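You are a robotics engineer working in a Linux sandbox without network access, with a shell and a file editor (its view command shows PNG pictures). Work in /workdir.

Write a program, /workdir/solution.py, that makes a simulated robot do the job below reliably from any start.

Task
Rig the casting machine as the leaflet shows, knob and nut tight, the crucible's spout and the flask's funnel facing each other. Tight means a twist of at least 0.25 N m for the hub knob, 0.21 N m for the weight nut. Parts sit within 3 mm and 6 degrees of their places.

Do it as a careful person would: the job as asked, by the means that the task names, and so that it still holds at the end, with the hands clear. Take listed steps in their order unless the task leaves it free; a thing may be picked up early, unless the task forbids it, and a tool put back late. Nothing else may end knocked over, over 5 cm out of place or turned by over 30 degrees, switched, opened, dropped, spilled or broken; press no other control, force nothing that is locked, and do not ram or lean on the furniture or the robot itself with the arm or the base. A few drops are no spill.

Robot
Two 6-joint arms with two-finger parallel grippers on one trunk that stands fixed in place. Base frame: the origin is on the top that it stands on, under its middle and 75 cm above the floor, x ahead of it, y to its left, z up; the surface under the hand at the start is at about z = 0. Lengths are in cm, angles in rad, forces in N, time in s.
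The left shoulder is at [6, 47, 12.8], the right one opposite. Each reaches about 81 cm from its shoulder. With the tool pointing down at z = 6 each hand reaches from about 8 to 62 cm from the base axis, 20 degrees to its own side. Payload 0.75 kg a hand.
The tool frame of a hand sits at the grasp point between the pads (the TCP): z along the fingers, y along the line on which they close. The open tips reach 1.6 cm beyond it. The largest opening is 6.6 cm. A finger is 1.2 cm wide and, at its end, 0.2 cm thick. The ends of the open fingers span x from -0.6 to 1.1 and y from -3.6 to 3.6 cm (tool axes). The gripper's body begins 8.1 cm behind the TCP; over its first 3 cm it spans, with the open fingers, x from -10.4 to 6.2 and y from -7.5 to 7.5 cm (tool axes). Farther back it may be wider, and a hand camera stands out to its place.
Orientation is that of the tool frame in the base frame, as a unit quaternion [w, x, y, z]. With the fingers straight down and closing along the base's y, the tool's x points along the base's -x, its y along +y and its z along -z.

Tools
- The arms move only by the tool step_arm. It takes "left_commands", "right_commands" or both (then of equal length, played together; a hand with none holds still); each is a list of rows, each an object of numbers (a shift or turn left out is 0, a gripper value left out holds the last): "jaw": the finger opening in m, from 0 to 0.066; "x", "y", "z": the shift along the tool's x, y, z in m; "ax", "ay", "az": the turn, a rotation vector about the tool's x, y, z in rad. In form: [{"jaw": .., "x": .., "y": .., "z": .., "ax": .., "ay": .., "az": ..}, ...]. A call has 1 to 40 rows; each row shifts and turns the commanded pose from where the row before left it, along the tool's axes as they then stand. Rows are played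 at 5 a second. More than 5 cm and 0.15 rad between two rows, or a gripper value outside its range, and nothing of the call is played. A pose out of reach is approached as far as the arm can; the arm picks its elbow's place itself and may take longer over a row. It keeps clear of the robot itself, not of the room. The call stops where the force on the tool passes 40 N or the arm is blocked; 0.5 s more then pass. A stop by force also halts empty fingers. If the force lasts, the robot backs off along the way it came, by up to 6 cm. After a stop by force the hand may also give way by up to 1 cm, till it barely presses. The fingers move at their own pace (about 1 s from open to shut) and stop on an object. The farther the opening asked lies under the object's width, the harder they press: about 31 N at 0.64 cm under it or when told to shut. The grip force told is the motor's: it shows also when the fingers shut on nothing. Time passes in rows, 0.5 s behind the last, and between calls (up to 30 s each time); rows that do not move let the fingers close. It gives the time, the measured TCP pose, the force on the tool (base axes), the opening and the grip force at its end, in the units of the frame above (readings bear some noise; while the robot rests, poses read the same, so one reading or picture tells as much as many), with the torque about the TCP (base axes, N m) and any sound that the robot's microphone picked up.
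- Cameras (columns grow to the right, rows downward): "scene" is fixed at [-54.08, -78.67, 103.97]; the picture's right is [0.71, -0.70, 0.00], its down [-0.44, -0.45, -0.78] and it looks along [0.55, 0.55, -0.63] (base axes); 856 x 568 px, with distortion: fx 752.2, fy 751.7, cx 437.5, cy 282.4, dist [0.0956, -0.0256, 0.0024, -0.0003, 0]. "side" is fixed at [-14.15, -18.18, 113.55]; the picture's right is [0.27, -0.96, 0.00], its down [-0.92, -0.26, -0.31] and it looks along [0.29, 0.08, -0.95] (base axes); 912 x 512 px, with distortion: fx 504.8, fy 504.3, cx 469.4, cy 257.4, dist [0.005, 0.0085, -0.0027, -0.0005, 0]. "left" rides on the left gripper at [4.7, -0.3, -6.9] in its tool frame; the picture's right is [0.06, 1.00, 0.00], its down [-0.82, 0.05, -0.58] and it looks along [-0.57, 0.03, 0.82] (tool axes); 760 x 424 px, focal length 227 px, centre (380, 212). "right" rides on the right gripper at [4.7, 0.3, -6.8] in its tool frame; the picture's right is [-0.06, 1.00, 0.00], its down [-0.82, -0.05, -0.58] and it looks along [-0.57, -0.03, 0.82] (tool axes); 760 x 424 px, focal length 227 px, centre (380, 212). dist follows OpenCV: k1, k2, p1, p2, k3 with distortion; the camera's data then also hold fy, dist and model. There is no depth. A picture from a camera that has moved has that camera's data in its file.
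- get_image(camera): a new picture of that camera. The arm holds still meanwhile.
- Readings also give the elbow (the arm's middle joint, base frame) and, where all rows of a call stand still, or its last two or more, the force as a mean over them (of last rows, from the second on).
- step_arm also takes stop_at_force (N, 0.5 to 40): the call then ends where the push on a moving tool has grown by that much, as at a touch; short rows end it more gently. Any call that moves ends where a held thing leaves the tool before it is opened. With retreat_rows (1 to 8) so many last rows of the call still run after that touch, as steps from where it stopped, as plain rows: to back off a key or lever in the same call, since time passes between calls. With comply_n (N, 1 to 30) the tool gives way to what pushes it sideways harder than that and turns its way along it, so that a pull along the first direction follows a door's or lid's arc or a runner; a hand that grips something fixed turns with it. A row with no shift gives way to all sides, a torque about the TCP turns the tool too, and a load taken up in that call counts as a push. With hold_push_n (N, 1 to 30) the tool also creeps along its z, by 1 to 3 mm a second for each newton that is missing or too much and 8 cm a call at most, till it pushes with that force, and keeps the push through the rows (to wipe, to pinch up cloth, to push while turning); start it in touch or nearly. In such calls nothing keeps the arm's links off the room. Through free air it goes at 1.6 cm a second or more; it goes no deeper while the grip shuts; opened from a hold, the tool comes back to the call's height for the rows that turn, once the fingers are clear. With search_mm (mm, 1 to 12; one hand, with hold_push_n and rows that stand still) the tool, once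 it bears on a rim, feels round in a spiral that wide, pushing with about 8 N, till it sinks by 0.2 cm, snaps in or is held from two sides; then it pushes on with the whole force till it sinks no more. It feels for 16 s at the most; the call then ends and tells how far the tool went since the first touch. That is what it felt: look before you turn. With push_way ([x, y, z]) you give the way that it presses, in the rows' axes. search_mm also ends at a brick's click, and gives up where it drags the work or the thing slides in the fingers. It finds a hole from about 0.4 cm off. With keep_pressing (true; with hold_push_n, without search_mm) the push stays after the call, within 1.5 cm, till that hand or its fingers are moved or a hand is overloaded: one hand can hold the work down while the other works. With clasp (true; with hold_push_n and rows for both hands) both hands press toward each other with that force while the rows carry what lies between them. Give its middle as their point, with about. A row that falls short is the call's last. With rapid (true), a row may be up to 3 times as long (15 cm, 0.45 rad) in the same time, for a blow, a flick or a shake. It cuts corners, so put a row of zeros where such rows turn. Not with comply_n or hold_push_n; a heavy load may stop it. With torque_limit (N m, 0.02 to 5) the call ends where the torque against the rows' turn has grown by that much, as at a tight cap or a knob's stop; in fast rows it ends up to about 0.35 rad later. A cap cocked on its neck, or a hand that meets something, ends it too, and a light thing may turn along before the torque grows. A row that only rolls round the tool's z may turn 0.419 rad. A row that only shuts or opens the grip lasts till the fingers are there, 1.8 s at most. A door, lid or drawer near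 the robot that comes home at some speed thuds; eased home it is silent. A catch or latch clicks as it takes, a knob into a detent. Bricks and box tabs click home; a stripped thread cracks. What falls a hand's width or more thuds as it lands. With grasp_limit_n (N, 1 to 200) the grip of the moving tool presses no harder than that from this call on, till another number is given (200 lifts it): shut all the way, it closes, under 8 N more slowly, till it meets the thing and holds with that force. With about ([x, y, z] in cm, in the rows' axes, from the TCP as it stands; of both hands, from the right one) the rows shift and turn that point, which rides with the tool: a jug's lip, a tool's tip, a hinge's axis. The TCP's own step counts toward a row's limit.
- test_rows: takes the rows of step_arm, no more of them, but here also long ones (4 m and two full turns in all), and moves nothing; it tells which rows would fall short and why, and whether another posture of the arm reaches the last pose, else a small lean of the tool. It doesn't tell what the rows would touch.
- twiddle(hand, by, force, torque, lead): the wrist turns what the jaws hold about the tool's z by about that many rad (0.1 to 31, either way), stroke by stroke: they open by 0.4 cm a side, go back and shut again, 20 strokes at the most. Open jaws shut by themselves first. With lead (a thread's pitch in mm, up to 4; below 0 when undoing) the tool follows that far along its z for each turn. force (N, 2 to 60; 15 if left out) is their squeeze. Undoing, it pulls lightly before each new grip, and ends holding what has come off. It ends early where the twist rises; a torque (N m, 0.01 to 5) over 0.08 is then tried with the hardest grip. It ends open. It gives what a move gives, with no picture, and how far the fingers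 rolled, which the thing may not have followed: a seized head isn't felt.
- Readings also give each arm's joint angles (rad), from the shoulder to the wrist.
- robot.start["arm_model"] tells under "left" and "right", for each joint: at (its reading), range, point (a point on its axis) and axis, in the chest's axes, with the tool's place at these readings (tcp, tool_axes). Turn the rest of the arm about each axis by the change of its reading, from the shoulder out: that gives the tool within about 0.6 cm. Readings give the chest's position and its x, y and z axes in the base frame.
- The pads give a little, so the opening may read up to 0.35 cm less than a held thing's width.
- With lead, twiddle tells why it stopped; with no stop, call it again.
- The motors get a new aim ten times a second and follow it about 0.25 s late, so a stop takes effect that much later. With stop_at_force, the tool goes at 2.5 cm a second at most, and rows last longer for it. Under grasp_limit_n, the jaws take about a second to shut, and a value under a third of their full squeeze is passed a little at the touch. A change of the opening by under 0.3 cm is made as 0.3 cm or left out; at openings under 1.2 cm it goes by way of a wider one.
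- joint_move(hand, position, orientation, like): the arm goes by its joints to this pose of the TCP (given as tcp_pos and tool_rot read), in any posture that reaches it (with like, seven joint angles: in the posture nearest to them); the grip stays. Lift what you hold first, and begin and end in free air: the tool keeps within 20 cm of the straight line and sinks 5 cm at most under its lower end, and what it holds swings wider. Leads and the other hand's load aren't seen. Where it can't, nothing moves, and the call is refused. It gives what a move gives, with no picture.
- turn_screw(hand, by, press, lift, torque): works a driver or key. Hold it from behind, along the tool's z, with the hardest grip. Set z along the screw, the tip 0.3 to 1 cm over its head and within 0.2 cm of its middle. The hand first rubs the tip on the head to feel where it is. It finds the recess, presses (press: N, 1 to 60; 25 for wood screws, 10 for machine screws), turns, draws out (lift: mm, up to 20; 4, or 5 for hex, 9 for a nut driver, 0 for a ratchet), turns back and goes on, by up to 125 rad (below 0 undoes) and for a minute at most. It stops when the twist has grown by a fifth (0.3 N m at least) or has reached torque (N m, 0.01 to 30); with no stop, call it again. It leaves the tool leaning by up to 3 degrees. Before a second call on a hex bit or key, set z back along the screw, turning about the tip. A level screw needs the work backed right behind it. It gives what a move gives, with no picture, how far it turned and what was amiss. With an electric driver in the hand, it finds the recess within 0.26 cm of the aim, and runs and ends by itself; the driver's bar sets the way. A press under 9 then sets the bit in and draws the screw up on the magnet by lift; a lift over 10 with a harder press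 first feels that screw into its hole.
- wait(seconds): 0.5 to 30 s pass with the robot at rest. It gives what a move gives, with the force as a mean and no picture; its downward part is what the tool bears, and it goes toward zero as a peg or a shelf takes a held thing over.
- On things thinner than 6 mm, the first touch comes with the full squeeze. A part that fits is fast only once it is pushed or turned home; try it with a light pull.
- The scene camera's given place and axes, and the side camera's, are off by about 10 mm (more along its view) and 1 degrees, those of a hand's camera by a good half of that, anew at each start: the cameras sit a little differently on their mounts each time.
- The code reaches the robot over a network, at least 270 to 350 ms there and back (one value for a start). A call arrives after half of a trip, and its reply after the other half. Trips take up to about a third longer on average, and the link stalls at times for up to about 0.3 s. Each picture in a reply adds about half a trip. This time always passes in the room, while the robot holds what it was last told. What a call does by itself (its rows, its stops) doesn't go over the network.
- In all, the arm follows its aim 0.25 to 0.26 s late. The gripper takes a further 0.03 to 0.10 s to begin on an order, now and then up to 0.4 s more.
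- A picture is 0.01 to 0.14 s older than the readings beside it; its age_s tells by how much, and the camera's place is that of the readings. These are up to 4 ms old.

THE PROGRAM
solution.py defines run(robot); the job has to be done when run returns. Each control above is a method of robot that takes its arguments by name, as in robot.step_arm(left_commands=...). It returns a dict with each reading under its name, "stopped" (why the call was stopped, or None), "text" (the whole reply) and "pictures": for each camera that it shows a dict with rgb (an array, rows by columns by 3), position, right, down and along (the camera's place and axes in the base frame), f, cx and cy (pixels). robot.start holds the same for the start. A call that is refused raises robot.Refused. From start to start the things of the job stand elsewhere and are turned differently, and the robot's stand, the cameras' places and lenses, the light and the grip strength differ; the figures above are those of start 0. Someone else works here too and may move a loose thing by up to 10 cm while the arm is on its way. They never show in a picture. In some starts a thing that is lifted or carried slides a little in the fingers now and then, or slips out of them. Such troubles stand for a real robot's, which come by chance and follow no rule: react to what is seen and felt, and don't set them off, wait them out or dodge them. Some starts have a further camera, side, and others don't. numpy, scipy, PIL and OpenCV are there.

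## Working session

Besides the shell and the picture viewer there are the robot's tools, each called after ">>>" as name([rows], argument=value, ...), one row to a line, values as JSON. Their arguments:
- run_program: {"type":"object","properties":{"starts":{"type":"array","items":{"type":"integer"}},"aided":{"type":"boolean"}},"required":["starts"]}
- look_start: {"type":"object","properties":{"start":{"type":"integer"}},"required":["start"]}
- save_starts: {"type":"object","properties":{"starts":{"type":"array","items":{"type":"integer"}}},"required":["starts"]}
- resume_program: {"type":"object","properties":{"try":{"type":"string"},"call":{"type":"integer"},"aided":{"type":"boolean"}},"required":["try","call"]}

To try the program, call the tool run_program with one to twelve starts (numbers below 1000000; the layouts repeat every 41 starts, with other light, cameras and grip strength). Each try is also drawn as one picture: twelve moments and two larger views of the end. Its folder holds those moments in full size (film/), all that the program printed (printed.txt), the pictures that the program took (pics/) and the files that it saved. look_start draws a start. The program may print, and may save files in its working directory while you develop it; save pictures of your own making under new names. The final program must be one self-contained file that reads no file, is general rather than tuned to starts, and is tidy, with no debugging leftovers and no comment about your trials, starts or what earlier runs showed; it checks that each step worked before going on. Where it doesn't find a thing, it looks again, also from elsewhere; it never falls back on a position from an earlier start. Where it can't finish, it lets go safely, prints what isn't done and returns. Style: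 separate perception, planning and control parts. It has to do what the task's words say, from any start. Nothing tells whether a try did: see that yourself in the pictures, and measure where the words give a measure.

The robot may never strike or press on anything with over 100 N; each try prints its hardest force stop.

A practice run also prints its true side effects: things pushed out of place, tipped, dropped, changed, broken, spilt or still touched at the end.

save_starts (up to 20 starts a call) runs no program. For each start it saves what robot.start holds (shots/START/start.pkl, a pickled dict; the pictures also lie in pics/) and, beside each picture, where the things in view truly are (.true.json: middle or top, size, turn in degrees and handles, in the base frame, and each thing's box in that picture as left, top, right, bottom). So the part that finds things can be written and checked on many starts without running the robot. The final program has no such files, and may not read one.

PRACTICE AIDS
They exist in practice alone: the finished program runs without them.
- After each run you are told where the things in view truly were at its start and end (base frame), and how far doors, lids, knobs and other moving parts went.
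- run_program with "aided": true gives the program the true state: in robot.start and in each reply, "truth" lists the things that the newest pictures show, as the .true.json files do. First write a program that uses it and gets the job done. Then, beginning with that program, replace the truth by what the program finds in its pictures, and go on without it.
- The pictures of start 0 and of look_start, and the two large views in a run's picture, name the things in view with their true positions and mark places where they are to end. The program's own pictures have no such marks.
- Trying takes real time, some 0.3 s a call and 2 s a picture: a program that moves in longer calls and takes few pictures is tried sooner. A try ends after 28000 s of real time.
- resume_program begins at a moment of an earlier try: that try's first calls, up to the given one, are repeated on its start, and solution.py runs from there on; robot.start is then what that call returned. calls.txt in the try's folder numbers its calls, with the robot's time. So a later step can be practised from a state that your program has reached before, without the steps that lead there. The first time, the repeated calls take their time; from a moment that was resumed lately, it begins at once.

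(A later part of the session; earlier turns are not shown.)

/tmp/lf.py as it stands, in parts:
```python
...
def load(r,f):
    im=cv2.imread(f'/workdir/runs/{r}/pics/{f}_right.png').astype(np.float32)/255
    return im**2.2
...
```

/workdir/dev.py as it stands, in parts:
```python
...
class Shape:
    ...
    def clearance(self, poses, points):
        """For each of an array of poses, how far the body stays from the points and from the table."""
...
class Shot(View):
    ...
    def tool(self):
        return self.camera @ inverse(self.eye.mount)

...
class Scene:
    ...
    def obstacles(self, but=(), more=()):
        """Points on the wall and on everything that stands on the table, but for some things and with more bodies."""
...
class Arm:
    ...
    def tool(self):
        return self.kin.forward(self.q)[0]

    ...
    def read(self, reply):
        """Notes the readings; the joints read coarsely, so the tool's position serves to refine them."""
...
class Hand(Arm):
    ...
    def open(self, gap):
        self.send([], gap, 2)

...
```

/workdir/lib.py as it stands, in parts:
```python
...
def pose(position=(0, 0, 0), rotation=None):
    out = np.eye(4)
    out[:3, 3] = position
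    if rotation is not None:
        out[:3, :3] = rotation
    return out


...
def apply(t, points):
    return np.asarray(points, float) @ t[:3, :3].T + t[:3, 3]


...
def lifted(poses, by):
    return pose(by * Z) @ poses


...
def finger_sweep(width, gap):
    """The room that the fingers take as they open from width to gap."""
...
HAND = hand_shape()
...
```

```bash
cd /workdir && cat src/b1_shape.py | sed -n 60,143p; cat build.py; grep -n "(-12, -12)" dev.py solution.py src/*.py | cut -c1-80
```

```text
    def solid(self, corners, hollows=()):
        middle = (corners.min(axis=0) + corners.max(axis=0)) / 2
        radius = np.linalg.norm(corners - middle, axis=1).max()
        self.solids.append((middle, radius, self.faces(corners), [self.faces(h) for h in hollows]))
        self.hulls.append(corners)

    @staticmethod
    def faces(corners):
        return np.unique(ConvexHull(corners).equations.round(5), axis=0).astype(np.float32)

    def ball(self):
        """The middle and the radius of a ball around the whole body."""
        corners = np.vstack(self.hulls + [self.points])
        middle = (corners.min(axis=0) + corners.max(axis=0)) / 2
        return middle, np.linalg.norm(corners - middle, axis=1).max()

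    def skin(self):
        """Points all over the outside of the solids, about 0.4 cm apart."""
        points = []
        for corners in self.hulls:
            for a, b, c in corners[ConvexHull(corners).simplices]:
                count = int(max(np.linalg.norm(b - a), np.linalg.norm(c - a), np.linalg.norm(c - b)) / 0.3) + 1
                u, v = np.array(np.triu_indices(count + 1)) / count
                points.append(a + np.outer(u, b - a) + np.outer(1 - v, c - a))
        points = np.vstack(points)
        return points[np.unique(np.round(points / 0.4), axis=0, return_index=True)[1]]

    def clearance(self, poses, points):
        """For each of an array of poses, how far the body stays from the points and from the table."""
        gaps = np.full(len(poses), 5.0)
        for (middle, radius, faces, _), corners in zip(self.solids, self.hulls):
            gaps = np.minimum(gaps, (poses[:, 2, :3] @ corners.T).min(axis=1) + poses[:, 2, 3])
            for i, near in enumerate(points.query_ball_point(poses[:, :3, :3] @ middle + poses[:, :3, 3], radius + 2)):
                if near:
                    local = (points.data[near] - poses[i, :3, 3]) @ poses[i, :3, :3]
                    gaps[i] = min(gaps[i], (local @ faces[:, :3].T + faces[:, 3]).max(axis=1).min())
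        return gaps

    def lowest(self, rotation):
        """The height of the lowest point over the origin when the body is so turned."""
        return min((corners @ rotation[2]).min() for corners in self.hulls)

    def edges(self, eye):
        """Points on the edges and on the limbs as seen from eye, with their directions."""
        points, tangents = [self.points], [self.tangents]
        for frame, (r0, z0), (r1, z1) in self.cones:
            e = apply(inverse(frame), eye)
            ratio = (r0 + (r1 - r0) * (e[2] - z0) / (z1 - z0)) / max(np.hypot(e[0], e[1]), 1e-6)
            if abs(ratio) < 1:
                count = max(2, int(abs(z1 - z0) / self.spacing))
                for a in heading(e) + np.array([-1, 1]) * np.arccos(ratio):
                    p, q = apply(frame, [[r * np.cos(a), r * np.sin(a), z] for r, z in ((r0, z0), (r1, z1))])
                    points.append(p + np.outer((np.arange(count) + 0.5) / count, q - p))
                    tangents.append(np.tile(unit(q - p), (count, 1)))
        return np.vstack(points), np.vstack(tangents)

    def hides(self, eye, points, least=0.04):
        """Which of the points this body hides from eye (all in the body's own frame)."""
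        rays = (points - eye).astype(np.float32)
        length = np.linalg.norm(rays, axis=1)
        hidden = np.zeros(len(points), bool)
        for middle, radius, faces, hollows in self.solids:
            to = middle - eye
            along = np.clip(rays @ to / length, 0, length)
            near = np.flatnonzero(~hidden & (to @ to - 2 * along * (rays @ to) / length + along ** 2 < radius ** 2))
            if near.size:
                enter, leave = self.span(faces, eye, rays[near], 0.0, 1.0)
                inside = np.maximum(leave - enter, 0)
                for hollow in hollows:
                    a, b = self.span(hollow, eye, rays[near], enter, leave)
                    inside -= np.maximum(b - a, 0)
                hidden[near] = inside * length[near] > least
        return hidden

    @staticmethod
    def span(faces, eye, rays, enter, leave):
        rate = rays @ faces[:, :3].T
        rate[np.abs(rate) < 1e-9] = 1e-9
        at = -(faces[:, :3] @ eye.astype(np.float32) + faces[:, 3]) / rate
        return (np.maximum(np.where(rate < 0, at, -np.inf).max(axis=1), enter),
                np.minimum(np.where(rate > 0, at, np.inf).min(axis=1), leave))
import sys,glob,re,ast
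src=''.join(open(f).read() for f in sorted(glob.glob('/workdir/src/*.py')))
open('/workdir/lib.py','w').write(src+'\nD=mmdeg=state=TRUTH=lambda *a: None\n')
if sys.argv[1:]==['--final']:
    src=''.join(l for l in src.splitlines(True) if not re.match(r'\s*D\(',l)).replace('def main(robot):','def run(robot):')
    tree=ast.parse(src)
    assert not re.search(r'\b(D|mmdeg|state|TRUTH)\(',src)
else:
    for f in sys.argv[1:]: src+='\n\n'+open(f).read()
open('/workdir/solution.py','w').write(src)
solution.py:533:    s.solid(np.array([(x, y, z) for x, z in ((-2, -7.9), (-10.6,
src/c_models.py:179:    s.solid(np.array([(x, y, z) for x, z in ((-2, -7.9), (-1
```

```bash
cd /workdir && pkill -f cmp.py; cp solution.py dev.py; cat > /tmp/cmp.py <<'E'
import sys,numpy as np,io,contextlib
N={'__name__':'new'}; exec(compile(open('/workdir/dev.py').read(),'new.py','exec'),N)
for run in sys.argv[1:]:
    G={'__name__':'sol'}; exec(compile(open('/workdir/runs/%s/solution.py'%run).read(),'solution.py','exec'),G)
    if run==sys.argv[1]:
        print([(k.name,int((a.costs<1e3).sum()),int((b.costs<1e3).sum())) for (k,a),b in zip(G['GRIPS'].items(),N['GRIPS'].values()) if (a.costs<1e3).sum()!=(b.costs<1e3).sum()])
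    G['PROXY']=G['Proxy'](None,'/workdir/runs/'+run,10**9,record=False); G['D']=lambda *a:None
    old=G['Hand'].withdraw; out=[]
    def withdraw(self,by):
        r=[N['HAND'].clearance(np.array([N['shifted'](self.tool,s*by*w) for s in (.25,.5,.75,1)]),self.scene.obstacles()).min() for w in (-self.tool[:3,2],N['Z'])]
        if r[0]<1.2: out.append((G['PROXY'].n,np.round(r,2).tolist()))
        old(self,by)
    G['Hand'].withdraw=withdraw
    oldc=G['Planner'].choose
    def choose(self,step):
        H=G['HAND']; G['HAND']=N['HAND']; b=oldc(self,step); G['HAND']=H; a=oldc(self,step)
        if abs(a.cost-b.cost)>0.3 or a.choice!=b.choice: out.append('%s %.1f%s->%.1f%s'%(a.thing.kind.name,a.cost,a.choice,b.cost,b.choice))
        return a
    G['Planner'].choose=choose
    with contextlib.redirect_stdout(io.StringIO()):
        try: G['main'](G['PROXY'])
        except G['EndOfRecord']: out.append('END')
    print(run,out,flush=True)
E
(./py /tmp/cmp.py 056_start191 056_start188 056_start189 056_start190 > /tmp/c3.txt 2>&1 &) ; ./py /tmp/cmp.py 056_start192 056_start193 056_start194 056_start195 > /tmp/c4.txt 2>&1; while pgrep -f cmp.py >/dev/null; do sleep 3; done; cat /tmp/c3.txt /tmp/c4.txt
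```

```text
Still running in the background as job /tmp/bash_jobs.1000/43bed0389412 (pid 19840).
```

```bash
cat /tmp/c3.txt /tmp/c4.txt; pgrep -af cmp.py | cut -c1-100
```

```text
[]
056_start191 [(248, [0.34, 0.71]), (251, [0.7, 1.05])]
056_start188 [(137, [1.07, 1.25]), 'weight nut 9.5(0, 1, 20)->9.9(0, 1, 20)']
056_start189 []
[]
056_start192 ['hub knob 1.6(0, 0, 4)->2.1(0, 0, 5)', (623, [0.91, 2.13])]
056_start193 ['flask 0.1(0, 0, 12)->0.7(0, 0, 12)']
056_start194 ['carriage 2.2(1, 2, 12)->2.2(1, 1, 0)']
056_start195 []
```

```bash
kill -- -$(cat /tmp/bash_jobs.1000/43bed0389412/pid) 2>/dev/null; cd /workdir; pkill -f "python3.13 /tmp/cmp"; python3 build.py --final && python3 lint.py; awk 'length>130' solution.py | wc -l; cp solution.py final_v2.py; cp -r src old/src_v2; wc -l solution.py
```

```text
never read: ['run']
lines 2633 over 120: 56 over 130: 0 max 130
0
2633 solution.py
```

>>> run_program(starts=[196,197,198,199,200,201])

```text
start 196: the program ran to its end; ended at 2737 s after 1096 calls; force stops 1, the hardest at 47 N; side effects: none; picture: runs/057_start196/film.png
truly, at the start (base frame, cm): casting arm middle [28.2, 2.6, 4.5], turned -75.0 degrees; thick washer middle [47.1, 12.3, 0.4], turned 56.0 degrees; counterweight middle [58.2, 34.1, 0.7], turned -150.0 degrees; counterweight middle [9.8, 34.3, 0.7], turned -24.0 degrees; counterweight middle [47.0, 19.8, 0.7], turned -111.0 degrees; stop rod middle [45.1, 37.5, 6.0], turned -90.0 degrees; flask cradle middle [18.6, -30.2, 1.4], turned -28.0 degrees; plaster flask middle [20.5, -19.4, 2.5], turned 53.0 degrees; crucible carriage middle [50.5, -22.9, 0.9], turned 160.0 degrees; crucible middle [48.2, -32.6, 1.9], turned -92.0 degrees; hub knob middle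 [39.2, 21.1, 1.1], turned 1.0 degrees; weight nut middle [58.9, 41.8, 0.8], turned 117.0 degrees; flask chock middle [34.5, -18.0, 1.2], turned -90.0 degrees; arm rest middle [23.7, 1.9, 0.6], turned -89.0 degrees; stepped stick middle [37.0, -46.5, 8.0], turned -90.0 degrees; end knob middle [29.5, -46.5, 2.0], turned -90.0 degrees
truly, at the end (base frame, cm): casting arm middle [37.5, 4.7, 9.9], turned -90.0 degrees; thick washer middle [37.5, 6.5, 7.8], turned -55.0 degrees; counterweight middle [37.5, 18.0, 10.9], turned -125.0 degrees; counterweight middle [37.5, 18.1, 9.5], turned -82.0 degrees; counterweight middle [37.6, 18.1, 8.1], turned -69.0 degrees; stop rod middle [33.9, 1.3, 5.8], turned 177.0 degrees; flask cradle middle [37.6, -7.6, 8.7], turned 90.0 degrees; plaster flask middle [37.6, -7.8, 11.0], turned -90.0 degrees; crucible carriage middle [37.5, -0.6, 8.3], turned 91.0 degrees; crucible middle [37.5, -1.3, 10.1], turned -91.0 degrees; hub knob middle [37.5, 6.5, 9.3], turned 137.0 degrees; weight nut middle [37.5, 18.0, 12.4], turned -110.0 degrees; stepped stick middle [37.0, -46.5, 8.0], turned -90.0 degrees; end knob middle [29.5, -46.5, 2.0], turned -90.0 degrees; stick board middle [33.5, -46.5, 1.0], turned -90.0 degrees; weight board middle [35.0, 34.1, 1.5], turned -90.0 degrees
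Trouble: the left arm has no free way
Trouble: the left arm was held up (stopped in row 8 (left hand): the force on the tool passed its limit at 47 N (the readings are from after the stop); the commanded pose is now the measured one)
Trouble: the left arm was held up (stopped in row 6 (left hand): the held thing left the tool; the commanded pose is now the measured one)
Trouble: the left arm was held up (stopped in row 4 (left hand): the held thing left the tool; the commanded pose is now the measured one)
Trouble: the right arm was held up (stopped in row 7 (right hand): the held thing left the tool; the commanded pose is now the measured one)
Trouble: the right arm was held up (stopped in row 11 (right hand): the held thing left the tool; the commanded pose is now the measured one)
Trouble: the left arm was held up (stopped in row 23 (left hand): the held thing left the tool; the commanded pose is now the measured one)
The machine is rigged.

start 197: the program ran to its end; ended at 2010 s after 879 calls; force stops 0; side effects: none; picture: runs/057_start197/film.png
truly, at the start (base frame, cm): casting arm middle [23.0, -12.8, 4.9], turned -87.0 degrees; thick washer middle [12.4, 20.0, 0.4], turned 163.0 degrees; counterweight middle [31.6, 28.4, 1.7], turned -17.0 degrees; counterweight middle [28.0, 8.5, 0.7], turned -114.0 degrees; counterweight middle [38.0, 38.3, 0.7], turned 74.0 degrees; stop rod middle [45.5, 27.0, 6.0], turned -90.0 degrees; flask cradle middle [41.7, -32.4, 1.4], turned 175.0 degrees; plaster flask middle [44.0, -40.5, 2.5], turned -176.0 degrees; crucible carriage middle [22.0, -44.5, 0.9], turned -155.0 degrees; crucible middle [33.7, -19.0, 1.9], turned 148.0 degrees; hub knob middle [43.0, 3.2, 1.1], turned 86.0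 degrees; weight nut middle [9.4, 10.2, 0.8], turned 86.0 degrees; arm rest middle [24.9, -10.3, 0.6], turned -88.0 degrees; weight board middle [35.5, 23.5, 1.5], turned -90.0 degrees; flask chock middle [34.5, -28.0, 1.2], turned -90.0 degrees; casting machine leaflet middle [60.1, -8.1, 13.3], turned -86.0 degrees
truly, at the end (base frame, cm): casting arm middle [37.5, -5.3, 9.9], turned -90.0 degrees; thick washer middle [37.5, -3.5, 7.8], turned -68.0 degrees; counterweight middle [37.6, 8.0, 9.5], turned 61.0 degrees; counterweight middle [37.6, 8.0, 8.1], turned -69.0 degrees; counterweight middle [37.5, 8.1, 10.9], turned 155.0 degrees; stop rod middle [33.9, -8.7, 5.8], turned -26.0 degrees; flask cradle middle [37.5, -17.6, 8.7], turned -90.0 degrees; plaster flask middle [37.5, -17.7, 11.0], turned -90.0 degrees; crucible carriage middle [37.6, -10.6, 8.3], turned 90.0 degrees; crucible middle [37.6, -11.3, 10.1], turned -91.0 degrees; hub knob middle [37.5, -3.5, 9.3], turned -38.0 degrees; weight nut middle [37.5, 8.0, 12.4], turned -90.0 degrees; stepped stick middle [37.0, -56.5, 8.0], turned -90.0 degrees; end knob middle [29.5, -56.5, 2.0], turned -90.0 degrees; stick board middle [33.5, -56.5, 1.0], turned -90.0 degrees; flask chock middle [34.5, -28.0, 1.2], turned -90.0 degrees
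The machine is rigged.

start 198: the program ran to its end; ended at 2507 s after 1047 calls; force stops 0; side effects: none; picture: runs/057_start198/film.png
truly, at the start (base frame, cm): casting arm middle [16.3, -1.6, 4.1], turned -85.0 degrees; thick washer middle [11.1, 28.5, 0.4], turned -101.0 degrees; counterweight middle [27.2, -6.4, 1.4], turned 72.0 degrees; counterweight middle [22.2, 25.8, 1.7], turned -105.0 degrees; counterweight middle [35.0, 10.8, 0.7], turned -21.0 degrees; stop rod middle [36.1, 34.4, 6.0], turned -88.0 degrees; flask cradle middle [16.4, -28.9, 1.4], turned 0.0 degrees; plaster flask middle [33.9, -40.0, 2.5], turned -117.0 degrees; crucible carriage middle [0.7, -30.6, 0.9], turned -50.0 degrees; crucible middle [36.4, -26.2, 1.9], turned -127.0 degrees; hub knob middle [50.2, 27.4, 1.1], turned 15.0 degrees; weight nut middle [23.5, 9.0, 0.9], turned -86.0 degrees; casting machine leaflet middle [51.8, -1.4, 13.3], turned -90.0 degrees; flask chock middle [24.5, -23.0, 1.2], turned -90.0 degrees; stepped stick middle [27.0, -51.5, 8.0], turned -90.0 degrees; arm rest middle [10.7, 3.8, 0.6], turned -85.0 degrees
truly, at the end (base frame, cm): casting arm middle [27.5, -0.3, 9.9], turned -91.0 degrees; thick washer middle [27.5, 1.6, 7.8], turned -172.0 degrees; counterweight middle [27.6, 13.1, 9.5], turned -68.0 degrees; counterweight middle [27.6, 13.0, 8.1], turned 83.0 degrees; counterweight middle [27.6, 13.0, 10.9], turned 41.0 degrees; stop rod middle [23.9, -3.7, 5.8], turned -147.0 degrees; flask cradle middle [27.3, -12.6, 8.8], turned 90.0 degrees; plaster flask middle [27.3, -12.8, 11.0], turned -90.0 degrees; crucible carriage middle [27.4, -5.7, 8.3], turned 90.0 degrees; crucible middle [27.4, -6.4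, 10.1], turned -91.0 degrees; hub knob middle [27.5, 1.5, 9.3], turned -40.0 degrees; weight nut middle [27.6, 13.0, 12.4], turned -60.0 degrees; stepped stick middle [27.0, -51.5, 8.0], turned -90.0 degrees; end knob middle [19.5, -51.5, 2.0], turned -90.0 degrees; stick board middle [23.5, -51.5, 1.0], turned -90.0 degrees; weight board middle [26.2, 30.5, 1.5], turned -88.0 degrees
Trouble: the left arm was held up (stopped in row 15 (left hand): the held thing left the tool; the commanded pose is now the measured one)
Trouble: the left arm was held up (stopped in row 6 (left hand): the held thing left the tool; the commanded pose is now the measured one)
Trouble: the left arm does not reach that far
Trouble: the left arm was held up (stopped in row 7 (left hand): the held thing left the tool; the commanded pose is now the measured one)
The machine is rigged.

start 199: the program ran to its end; ended at 2599 s after 1174 calls; force stops 0; side effects: none; picture: runs/057_start199/film.png
truly, at the start (base frame, cm): casting arm middle [17.2, -3.3, 4.1], turned -85.0 degrees; thick washer middle [46.2, 5.6, 0.4], turned -14.0 degrees; counterweight middle [39.3, 9.7, 0.7], turned 40.0 degrees; counterweight middle [18.7, 33.7, 0.7], turned -157.0 degrees; counterweight middle [30.1, 18.3, 1.7], turned -10.0 degrees; stop rod middle [45.5, 27.0, 6.0], turned -90.0 degrees; flask cradle middle [35.6, -19.4, 1.4], turned 4.0 degrees; plaster flask middle [26.3, -35.8, 2.5], turned 79.0 degrees; crucible carriage middle [14.2, -24.6, 0.9], turned -176.0 degrees; crucible middle [44.4, -24.6, 1.9], turned -87.0 degrees; hub knob middle [6.8, 15.9, 1.1], turned 97.0 degrees; weight nut middle [48.1, 11.0, 0.8], turned 170.0 degrees; flask chock middle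 [34.5, -28.0, 1.2], turned -90.0 degrees; arm rest middle [22.6, -3.0, 0.6], turned -85.0 degrees; weight board middle [35.5, 23.5, 1.5], turned -90.0 degrees; casting machine leaflet middle [61.9, -3.5, 13.3], turned -90.0 degrees
truly, at the end (base frame, cm): casting arm middle [37.5, -5.3, 9.9], turned -90.0 degrees; thick washer middle [37.5, -3.5, 7.8], turned 70.0 degrees; counterweight middle [37.4, 8.0, 10.9], turned 132.0 degrees; counterweight middle [37.5, 8.0, 9.5], turned -35.0 degrees; counterweight middle [37.5, 8.0, 8.1], turned 68.0 degrees; stop rod middle [33.9, -8.8, 5.8], turned -125.0 degrees; flask cradle middle [37.6, -17.6, 8.8], turned 90.0 degrees; plaster flask middle [37.6, -17.8, 11.0], turned -90.0 degrees; crucible carriage middle [37.5, -10.7, 8.3], turned 90.0 degrees; crucible middle [37.5, -11.4, 10.1], turned -91.0 degrees; hub knob middle [37.5, -3.5, 9.3], turned -28.0 degrees; weight nut middle [37.4, 8.0, 12.4], turned -45.0 degrees; stepped stick middle [37.0, -56.5, 8.0], turned -90.0 degrees; end knob middle [29.5, -56.5, 2.0], turned -90.0 degrees; stick board middle [33.5, -56.5, 1.0], turned -90.0 degrees; flask chock middle [34.5, -28.0, 1.2], turned -90.0 degrees
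Trouble: the right arm does not reach that far
Trouble: the stop rod does not go onto its place
The machine is rigged.

start 200: the program ran to its end; ended at 2085 s after 908 calls; force stops 0; side effects: none; picture: runs/057_start200/film.png
truly, at the start (base frame, cm): casting arm middle [18.5, 9.5, 4.3], turned 55.0 degrees; thick washer middle [15.2, 28.7, 0.4], turned 58.0 degrees; counterweight middle [42.0, 18.3, 0.7], turned 130.0 degrees; counterweight middle [55.1, 35.4, 0.7], turned 61.0 degrees; counterweight middle [25.1, 39.9, 1.7], turned -131.0 degrees; stop rod middle [45.5, 37.0, 6.0], turned -90.0 degrees; flask cradle middle [13.1, -16.5, 1.4], turned 37.0 degrees; plaster flask middle [38.3, -8.8, 2.5], turned 14.0 degrees; crucible carriage middle [14.8, -26.6, 0.9], turned 27.0 degrees; crucible middle [37.6, -29.3, 1.9], turned -35.0 degrees; hub knob middle [43.8, 49.0, 1.1], turned -46.0 degrees; weight nut middle [38.5, 28.2, 1.8], turned -149.0 degrees; flask chock middle [34.5, -18.0, 1.2], turned -90.0 degrees; arm rest middle [26.6, 11.0, 0.6], turned -99.0 degrees; weight board middle [35.5, 33.5, 1.5], turned -90.0 degrees; casting machine leaflet middle [61.0, 2.8, 13.3], turned -93.0 degrees
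truly, at the end (base frame, cm): casting arm middle [37.5, 4.7, 9.9], turned -90.0 degrees; thick washer middle [37.5, 6.5, 7.8], turned -8.0 degrees; counterweight middle [37.6, 17.9, 10.9], turned -53.0 degrees; counterweight middle [37.5, 18.0, 9.5], turned -86.0 degrees; counterweight middle [37.5, 18.0, 8.1], turned -143.0 degrees; stop rod middle [33.9, 1.3, 5.8], turned -2.0 degrees; flask cradle middle [37.6, -7.7, 8.7], turned 90.0 degrees; plaster flask middle [37.6, -7.7, 11.0], turned -90.0 degrees; crucible carriage middle [37.6, -0.7, 8.3], turned -90.0 degrees; crucible middle [37.6, -1.4, 10.1], turned -91.0 degrees; hub knob middle [37.5, 6.5, 9.3], turned 144.0 degrees; weight nut middle [37.5, 18.0, 12.4], turned 61.0 degrees; stepped stick middle [37.0, -46.5, 8.0], turned -90.0 degrees; end knob middle [29.5, -46.5, 2.0], turned -90.0 degrees; stick board middle [33.5, -46.5, 1.0], turned -90.0 degrees; weight board middle [35.5, 33.5, 1.5], turned -90.0 degrees
The machine is rigged.

start 201: the program ran to its end; ended at 2580 s after 1078 calls; force stops 0; side effects: none; picture: runs/057_start201/film.png
truly, at the start (base frame, cm): casting arm middle [21.6, -1.1, 3.7], turned 96.0 degrees; thick washer middle [28.3, 33.4, 0.4], turned -152.0 degrees; counterweight middle [31.3, 6.7, 0.7], turned 165.0 degrees; counterweight middle [55.6, 20.8, 0.7], turned 112.0 degrees; counterweight middle [40.7, -10.3, 0.7], turned 122.0 degrees; stop rod middle [40.5, 27.0, 6.0], turned -90.0 degrees; flask cradle middle [32.5, -15.4, 1.4], turned -134.0 degrees; plaster flask middle [44.9, 1.2, 2.5], turned 85.0 degrees; crucible carriage middle [6.5, -31.1, 0.9], turned -82.0 degrees; crucible middle [16.0, -25.1, 1.9], turned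 -83.0 degrees; hub knob middle [6.2, 27.4, 1.1], turned -177.0 degrees; weight nut middle [4.7, 9.1, 0.8], turned 59.0 degrees; flask chock middle [29.5, -28.0, 1.2], turned -90.0 degrees; weight board middle [30.5, 23.5, 1.5], turned -90.0 degrees; casting machine leaflet middle [56.7, -5.7, 13.3], turned -89.0 degrees; arm rest middle [17.0, -4.2, 0.6], turned -85.0 degrees
truly, at the end (base frame, cm): casting arm middle [32.5, -5.3, 9.9], turned -90.0 degrees; thick washer middle [32.5, -3.5, 7.8], turned 111.0 degrees; counterweight middle [32.5, 8.0, 8.1], turned -67.0 degrees; counterweight middle [32.5, 8.0, 9.5], turned 113.0 degrees; counterweight middle [32.5, 8.0, 10.9], turned 156.0 degrees; stop rod middle [28.9, -8.7, 5.8], turned 0.0 degrees; flask cradle middle [32.4, -17.6, 8.8], turned -90.0 degrees; plaster flask middle [32.4, -17.7, 11.0], turned -90.0 degrees; crucible carriage middle [32.4, -10.7, 8.3], turned 90.0 degrees; crucible middle [32.4, -11.4, 10.1], turned -90.0 degrees; hub knob middle [32.5, -3.5, 9.3], turned -102.0 degrees; weight nut middle [32.5, 8.0, 12.4], turned 75.0 degrees; stepped stick middle [32.0, -56.5, 8.0], turned -90.0 degrees; end knob middle [24.5, -56.5, 2.0], turned -90.0 degrees; stick board middle [28.5, -56.5, 1.0], turned -90.0 degrees; flask chock middle [29.5, -28.0, 1.2], turned -90.0 degrees
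Trouble: the left arm was held up (stopped in row 9 (left hand): the held thing left the tool; the commanded pose is now the measured one)
The machine is rigged.
```

```bash
cd /workdir; cat runs/057_start196/printed.txt | cut -c1-200; grep -v -E "step_arm$|get_image$" runs/057_start196/calls.txt | head; ls runs/057_start196/pics | grep png | head -70 | tr '\n' ' '; sed -n 36,75p runs/057_start196/calls.txt | tr '\n' ';'
```

```text
Trouble: the left arm has no free way
Trouble: the left arm was held up (stopped in row 8 (left hand): the force on the tool passed its limit at 47 N (the readings are from after the stop); the commanded pose is now the measured one)
Trouble: the left arm was held up (stopped in row 6 (left hand): the held thing left the tool; the commanded pose is now the measured one)
Trouble: the left arm was held up (stopped in row 4 (left hand): the held thing left the tool; the commanded pose is now the measured one)
Trouble: the right arm was held up (stopped in row 7 (right hand): the held thing left the tool; the commanded pose is now the measured one)
Trouble: the right arm was held up (stopped in row 11 (right hand): the held thing left the tool; the commanded pose is now the measured one)
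Trouble: the left arm was held up (stopped in row 23 (left hand): the held thing left the tool; the commanded pose is now the measured one)
The machine is rigged.
000_left.png 000_right.png 000_scene.png 000_side.png 004_left.png 006_left.png 009_left.png 011_left.png 014_left.png 016_left.png 020_left.png 023_left.png 027_right.png 030_right.png 033_right.png 035_right.png 038_right.png 040_right.png 044_right.png 047_right.png 051_left.png 054_left.png 059_left.png 061_left.png 064_left.png 066_left.png 094_left.png 1001_right.png 1005_right.png 1009_left.png 1011_left.png 1015_left.png 101_left.png 1022_left.png 1025_left.png 1027_left.png 1029_left.png 1031_left.png 1034_left.png 1037_right.png 1040_left.png 1044_right.png 1046_right.png 1048_right.png 1050_right.png 1052_right.png 1055_right.png 1057_right.png 1059_right.png 1061_right.png 1065_right.png 1067_right.png 1076_right.png 1078_right.png 1080_right.png 1082_right.png 1084_right.png 1088_right.png 1090_right.png 1092_right.png 1096_right.png 1098_right.png 109_left.png 1100_right.png 1102_right.png 1140_right.png 1149_right.png 1153_right.png 1157_right.png 1160_left.png 36 96.5 s get_image;37 123.5 s step_arm;38 129.5 s step_arm;39 129.8 s get_image;40 133.3 s step_arm;41 133.7 s get_image;42 137.2 s step_arm;43 139.0 s step_arm;44 141.7 s step_arm;45 142.0 s get_image;46 145.8 s step_arm;47 146.2 s get_image;48 149.4 s step_arm;49 149.7 s get_image;50 152.7 s step_arm;51 153.0 s get_image;52 155.0 s step_arm;53 156.7 s step_arm;54 158.3 s step_arm;55 160.0 s step_arm;56 161.6 s step_arm;57 163.2 s step_arm;58 164.9 s step_arm;59 166.5 s step_arm;60 168.2 s step_arm;61 169.8 s step_arm;62 171.5 s step_arm;63 173.1 s step_arm;64 174.8 s step_arm;65 176.4 s step_arm;66 178.0 s step_arm;67 179.7 s step_arm;68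 181.3 s step_arm;69 183.0 s step_arm;70 184.6 s step_arm;71 186.3 s step_arm;72 187.9 s step_arm;73 189.6 s step_arm;74 191.2 s step_arm;75 191.5 s get_image;
```

View /workdir/runs/057_start196/film.png

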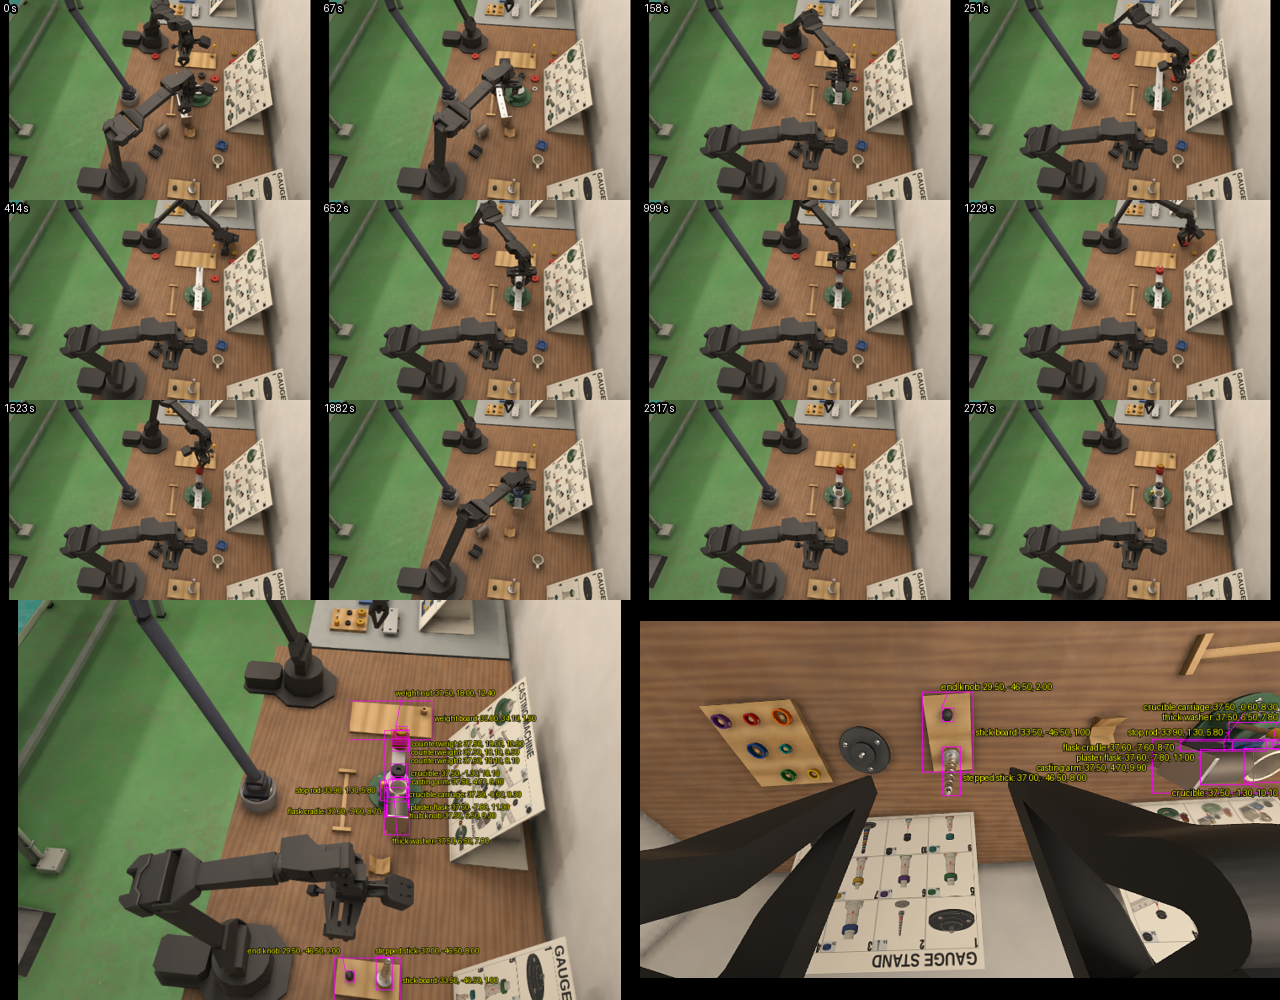

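```bash
cd /workdir && python3 build.py x_dev.py && cp solution.py dev.py
```

```text
(no output)
```

>>> run_program(starts=[196,199], aided=true)

```text
start 196: the program ran to its end; ended at 1987 s after 837 calls; force stops 0; side effects: none; picture: runs/058_start196/film.png
truly, at the start (base frame, cm): casting arm middle [28.2, 2.6, 4.5], turned -75.0 degrees; thick washer middle [47.1, 12.3, 0.4], turned 56.0 degrees; counterweight middle [58.2, 34.1, 0.7], turned -150.0 degrees; counterweight middle [9.8, 34.3, 0.7], turned -24.0 degrees; counterweight middle [47.0, 19.8, 0.7], turned -111.0 degrees; stop rod middle [45.1, 37.5, 6.0], turned -90.0 degrees; flask cradle middle [18.6, -30.2, 1.4], turned -28.0 degrees; plaster flask middle [20.5, -19.4, 2.5], turned 53.0 degrees; crucible carriage middle [50.5, -22.9, 0.9], turned 160.0 degrees; crucible middle [48.2, -32.6, 1.9], turned -92.0 degrees; hub knob middle [39.2, 21.1, 1.1], turned 1.0 degrees; weight nut middle [58.9, 41.8, 0.8], turned 117.0 degrees; flask chock middle [34.5, -18.0, 1.2], turned -90.0 degrees; arm rest middle [23.7, 1.9, 0.6], turned -89.0 degrees; stepped stick middle [37.0, -46.5, 8.0], turned -90.0 degrees; end knob middle [29.5, -46.5, 2.0], turned -90.0 degrees
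truly, at the end (base frame, cm): casting arm middle [37.5, 4.7, 9.9], turned -90.0 degrees; thick washer middle [37.5, 6.5, 7.8], turned 135.0 degrees; counterweight middle [37.5, 18.1, 9.5], turned -107.0 degrees; counterweight middle [37.5, 18.0, 10.9], turned 99.0 degrees; counterweight middle [37.5, 18.0, 8.1], turned -53.0 degrees; stop rod middle [33.9, 1.3, 5.8], turned -118.0 degrees; flask cradle middle [37.5, -7.7, 8.8], turned -91.0 degrees; plaster flask middle [37.4, -7.8, 11.0], turned -91.0 degrees; crucible carriage middle [37.5, -0.6, 8.3], turned -90.0 degrees; crucible middle [37.5, -1.3, 10.1], turned -90.0 degrees; hub knob middle [37.5, 6.5, 9.3], turned -104.0 degrees; weight nut middle [37.5, 18.0, 12.4], turned 60.0 degrees; stepped stick middle [37.0, -46.5, 8.0], turned -90.0 degrees; end knob middle [29.5, -46.5, 2.0], turned -90.0 degrees; stick board middle [33.5, -46.5, 1.0], turned -90.0 degrees; weight board middle [35.0, 34.1, 1.5], turned -90.0 degrees
Trouble: the right arm was held up (stopped in row 6 (right hand): the held thing left the tool; the commanded pose is now the measured one)
The machine is rigged.
calls 837 cpu 80 MB 266

start 199: the program ran to its end; ended at 2361 s after 1040 calls; force stops 0; side effects: none; picture: runs/058_start199/film.png
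truly, at the start (base frame, cm): casting arm middle [17.2, -3.3, 4.1], turned -85.0 degrees; thick washer middle [46.2, 5.6, 0.4], turned -14.0 degrees; counterweight middle [39.3, 9.7, 0.7], turned 40.0 degrees; counterweight middle [18.7, 33.7, 0.7], turned -157.0 degrees; counterweight middle [30.1, 18.3, 1.7], turned -10.0 degrees; stop rod middle [45.5, 27.0, 6.0], turned -90.0 degrees; flask cradle middle [35.6, -19.4, 1.4], turned 4.0 degrees; plaster flask middle [26.3, -35.8, 2.5], turned 79.0 degrees; crucible carriage middle [14.2, -24.6, 0.9], turned -176.0 degrees; crucible middle [44.4, -24.6, 1.9], turned -87.0 degrees; hub knob middle [6.8, 15.9, 1.1], turned 97.0 degrees; weight nut middle [48.1, 11.0, 0.8], turned 170.0 degrees; flask chock middle [34.5, -28.0, 1.2], turned -90.0 degrees; arm rest middle [22.6, -3.0, 0.6], turned -85.0 degrees; weight board middle [35.5, 23.5, 1.5], turned -90.0 degrees; casting machine leaflet middle [61.9, -3.5, 13.3], turned -90.0 degrees
truly, at the end (base frame, cm): casting arm middle [37.5, -5.3, 9.9], turned -90.0 degrees; thick washer middle [37.5, -3.5, 7.8], turned 37.0 degrees; counterweight middle [37.4, 8.0, 10.9], turned 170.0 degrees; counterweight middle [37.5, 8.1, 9.5], turned 159.0 degrees; counterweight middle [37.5, 8.0, 8.1], turned 83.0 degrees; stop rod middle [33.9, -8.7, 5.8], turned -23.0 degrees; flask cradle middle [37.4, -17.6, 8.8], turned 91.0 degrees; plaster flask middle [37.4, -17.8, 11.0], turned -89.0 degrees; crucible carriage middle [37.4, -10.6, 8.3], turned 89.0 degrees; crucible middle [37.4, -11.3, 10.1], turned -91.0 degrees; hub knob middle [37.5, -3.5, 9.3], turned -42.0 degrees; weight nut middle [37.5, 8.0, 12.4], turned 9.0 degrees; stepped stick middle [37.0,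 -56.5, 8.0], turned -90.0 degrees; end knob middle [29.5, -56.5, 2.0], turned -90.0 degrees; stick board middle [33.5, -56.5, 1.0], turned -90.0 degrees; flask chock middle [34.5, -28.0, 1.2], turned -90.0 degrees
Trouble: the right arm does not reach that far
Trouble: the left arm does not reach that far
The machine is rigged.
calls 1040 cpu 95 MB 278
```

```bash
cd /workdir && cp final_v2.py solution.py; cat runs/057_start196/pics/109_left.json | head -c 700; echo; cat > /tmp/r.py <<'E'
import json,glob,re,numpy as np,cv2,sys
d='runs/057_start196'
calls=[l.split() for l in open(d+'/calls.txt') if l[0].isdigit()]
imgs=[(int(c[0]),float(c[1])) for c in calls if c[-1]=='get_image']
fs=sorted([f for f in glob.glob(d+'/pics/*.png') if not f.split('/')[-1].startswith('000')],key=lambda f:int(f.split('/')[-1].split('_')[0]))
print(len(imgs),len(fs))
T=[]
for (n,t),f in zip(imgs,fs):
    if 225<t<470:
        j=json.load(open(f[:-4]+'.json')); print(n,t,f.split('/')[-1],np.round(j['position'],1),np.round(j['along'],2))
E
./py /tmp/r.py
```

```text
{"position": [37.05, 8.59, 15.94], "right": [0.9955, 0.0811, -0.0485], "down": [0.0929, -0.7507, 0.654], "along": [0.0166, -0.6556, -0.7549], "f": 227.0, "cx": 380.0, "cy": 212.0, "age_s": 0.036}
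243 243
94 231.6 116_left.png [37.1  9.1 14.4] [ 0.02 -0.7  -0.71]
99 238.6 122_left.png [37.1  9.1 14.4] [ 0.02 -0.7  -0.71]
103 244.8 126_left.png [37.5  9.8 19.4] [ 0.03 -0.71 -0.7 ]
105 251.6 129_left.png [51.1 14.2 16.1] [-0.57 -0.24 -0.79]
107 255.3 131_left.png [51.1 14.3 11.3] [-0.56 -0.25 -0.79]
111 263.7 135_left.png [50.9 14.5 11.1] [-0.56 -0.3  -0.78]
114 276.4 139_left.png [37.8  2.5 21.8] [-0.07  0.52 -0.85]
116 279.7 141_left.png [37.7  2.6 20. ] [-0.09  0.52 -0.85]
118 283.0 143_left.png [37.8  2.4 19. ] [-0.09  0.52 -0.85]
141 319.8 168_left.png [37.8  2.4 18.2] [-0.09  0.53 -0.84]
147 331.5 175_left.png [37.9  2.4 16.8] [-0.09  0.52 -0.85]
153 345.4 182_left.png [38.4  2.7 16.6] [-0.14  0.5  -0.86]
156 350.6 185_left.png [37.9  2.6 16.4] [-0.09  0.51 -0.85]
160 356.8 189_left.png [37.8  2.8 20.6] [-0.09  0.51 -0.86]
162 365.3 192_left.png [43.7 25.9 17.5] [-0.03 -0.06 -1.  ]
164 369.1 194_left.png [41.6 23.3 13.5] [-0.05 -0.06 -1.  ]
168 377.4 198_left.png [40.4 21.8 13.8] [-0.06 -0.06 -1.  ]
173 395.3 204_left.png [26.2 50.8 11.7] [ 0.03 -0.04 -1.  ]
178 408.5 209_left.png [51.5 53.8 10.9] [ 0.01  0.23 -0.97]
186 430.2 218_left.png [50.7 52.8 18. ] [ 0.27  0.48 -0.83]
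188 434.0 220_left.png [51.5 52.3 12.7] [ 0.17  0.51 -0.84]
190 438.9 223_left.png [48.8 56.1 20. ] [ 0.6  0.  -0.8]
192 445.9 225_left.png [54.9 59.3 20.1] [-0.35 -0.49 -0.8 ]
195 459.3 228_left.png [54.2 48.4 20.4] [-0.55  0.04 -0.84]
197 469.3 231_left.png [48.7 56.  15.1] [ 0.6   0.01 -0.8 ]
```

```bash
cd /workdir && cat > /tmp/r.py <<'E'
import cv2,numpy as np
d='runs/057_start196/pics/'
ims=[]
for n in (189,192,194,198,204,209,218,220,223):
    im=cv2.imread(d+'%d_left.png'%n); im=cv2.resize(im,(532,297)); cv2.putText(im,str(n),(5,20),0,0.7,(0,255,255),2); ims.append(im)
cv2.imwrite('/tmp/m.png',np.vstack([np.hstack(ims[i:i+3]) for i in (0,3,6)]))
E
./py /tmp/r.py; sed -n 160,190p runs/057_start196/calls.txt | tr '\n' ';'
```

```text
160 356.8 s get_image;161 364.9 s step_arm;162 365.3 s get_image;163 368.8 s step_arm;164 369.1 s get_image;165 372.6 s step_arm;166 374.4 s step_arm;167 377.1 s step_arm;168 377.4 s get_image;169 380.1 s step_arm;170 382.2 s step_arm;171 392.3 s step_arm;172 394.9 s step_arm;173 395.3 s get_image;174 398.3 s step_arm;175 399.7 s step_arm;176 401.8 s step_arm;177 408.2 s step_arm;178 408.5 s get_image;179 411.5 s step_arm;180 413.8 s step_arm;181 415.2 s step_arm;182 416.8 s step_arm;183 419.3 s step_arm;184 428.6 s step_arm;185 429.9 s step_arm;186 430.2 s get_image;187 433.7 s step_arm;188 434.0 s get_image;189 438.6 s step_arm;190 438.9 s get_image;
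```

View /tmp/m.png

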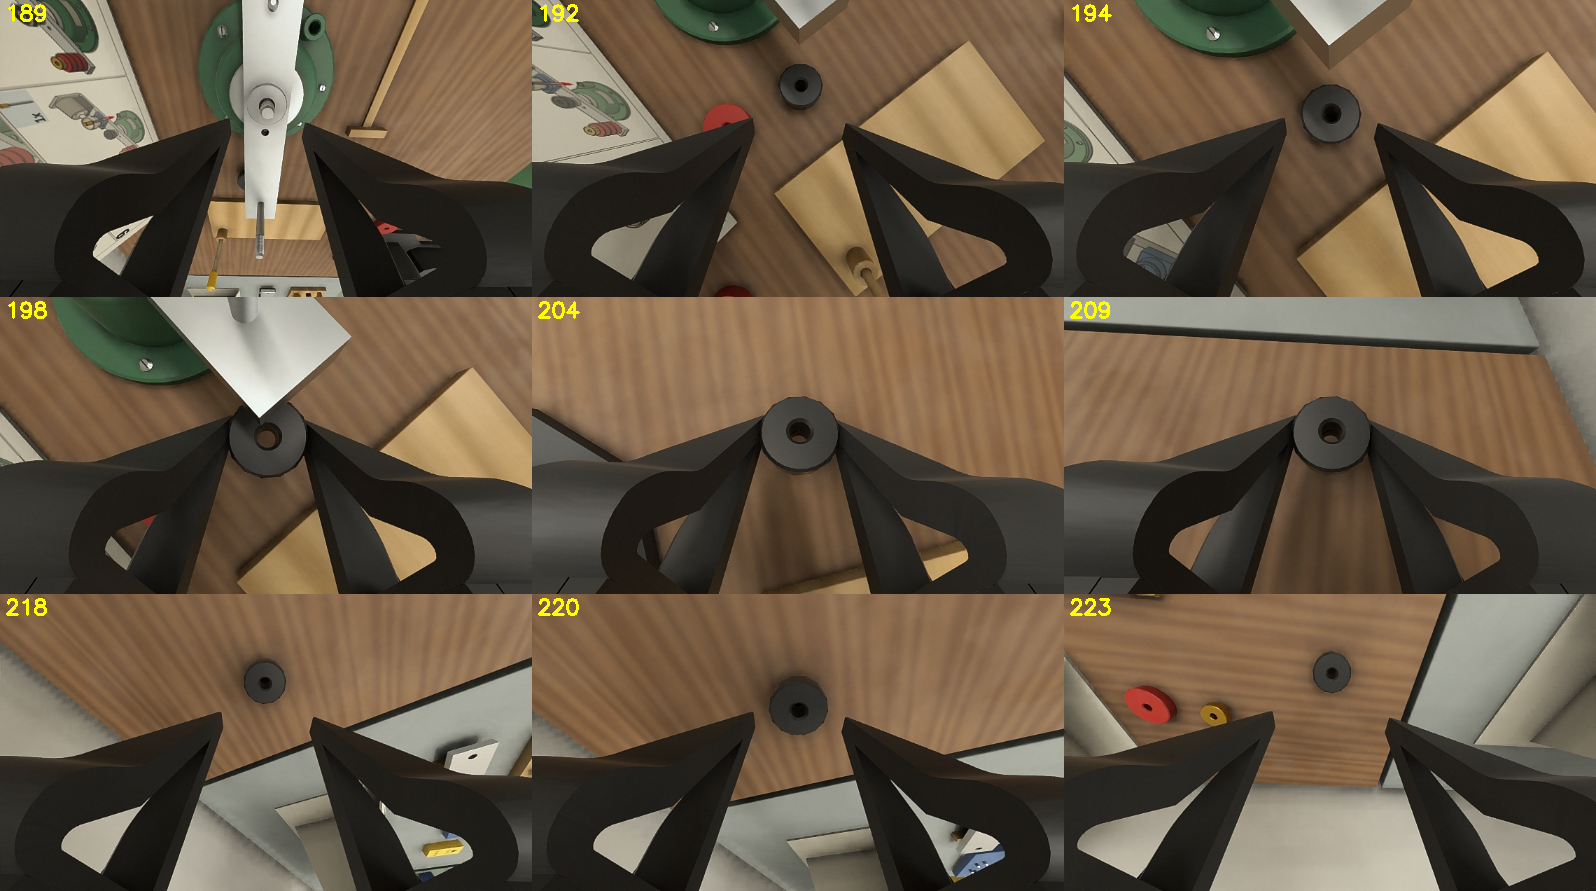

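```bash
cd /workdir && cat > /tmp/r.py <<'E'
import json,numpy as np,cv2
from lib import *
np.set_printoptions(precision=2,suppress=True)
d='runs/057_start196/pics/'
def cam(j): return pose(j['position'],np.column_stack([j['right'],j['down'],j['along']]))
M=pose([4.7,-0.3,-6.9],np.column_stack([[.06,1,0],[-.82,.05,-.58],[-.57,.03,.82]]))
j=json.load(open(d+'204_left.json')); T=cam(j)@np.linalg.inv(M); print(T)
for h in HAND.hulls: print(apply(T,h).T)
for name in ('scene','side'):
    j=json.load(open(d+'000_%s.json'%name)); im=cv2.imread(d+'000_%s.png'%name); S=3
    im=cv2.resize(im,None,fx=S,fy=S,interpolation=cv2.INTER_CUBIC)
    K=np.array([[j['f'],0,j['cx']],[0,j.get('fy',j['f']),j['cy']],[0,0,1]])
    def proj(P): return ((cv2.projectPoints(apply(np.linalg.inv(cam(j)),P),np.zeros(3),np.zeros(3),K,np.array(j.get('dist',[0]*5),float))[0].reshape(-1,2)+.5)*S).astype(np.int32)
    T2=lifted(T,-1.2)
    for h in HAND.hulls+finger_sweep(3.0,4.0).hulls: cv2.polylines(im,[cv2.convexHull(proj(apply(T2,h)))],True,(0,255,255),1)
    c=proj(np.array([[20,45,5.]]))[0]; a=np.maximum(c-[400,350],0)
    cv2.imwrite('/tmp/%s.png'%name,cv2.resize(im[a[1]:a[1]+700,a[0]:a[0]+800],(800,700)))
cv2.imwrite('/tmp/m.png',np.hstack([cv2.imread('/tmp/scene.png'),cv2.imread('/tmp/side.png')]))
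E
./py /tmp/r.py
```

```text
[[ 0.16  0.98  0.12 26.52]
 [ 0.82 -0.2   0.53 50.52]
 [ 0.55  0.01 -0.83  3.35]
 [ 0.    0.    0.    1.  ]]
[[17.4  18.34 33.01 32.06 17.76 18.71 33.38 32.43]
 [43.74 48.47 45.45 40.71 45.38 50.12 47.1  42.36]
 [10.82 14.03 14.11 10.9   8.23 11.44 11.53  8.32]]
[[24.39 25.13 27.67 26.94 24.77 25.51 28.05 27.32]
 [47.1  50.77 50.25 46.58 48.8  52.47 51.95 48.28]
 [12.79 15.27 15.29 12.8  10.12 12.61 12.62 10.13]]
[[22.33 28.19 20.7  26.57 20.21 26.08 19.74 25.6  21.37 27.23]
 [45.29 44.08 37.26 36.05 34.95 33.74 32.83 31.62 40.99 39.78]
 [ 8.81  8.85  5.64  5.67  6.7   6.73 10.03 10.07 15.57 15.6 ]]
[[19.68 20.83 27.67 26.53 21.23 22.37 29.21 28.07]
 [35.62 41.33 39.92 34.21 42.52 48.24 46.83 41.11]
 [21.4  25.28 25.31 21.44 10.56 14.44 14.48 10.6 ]]
```

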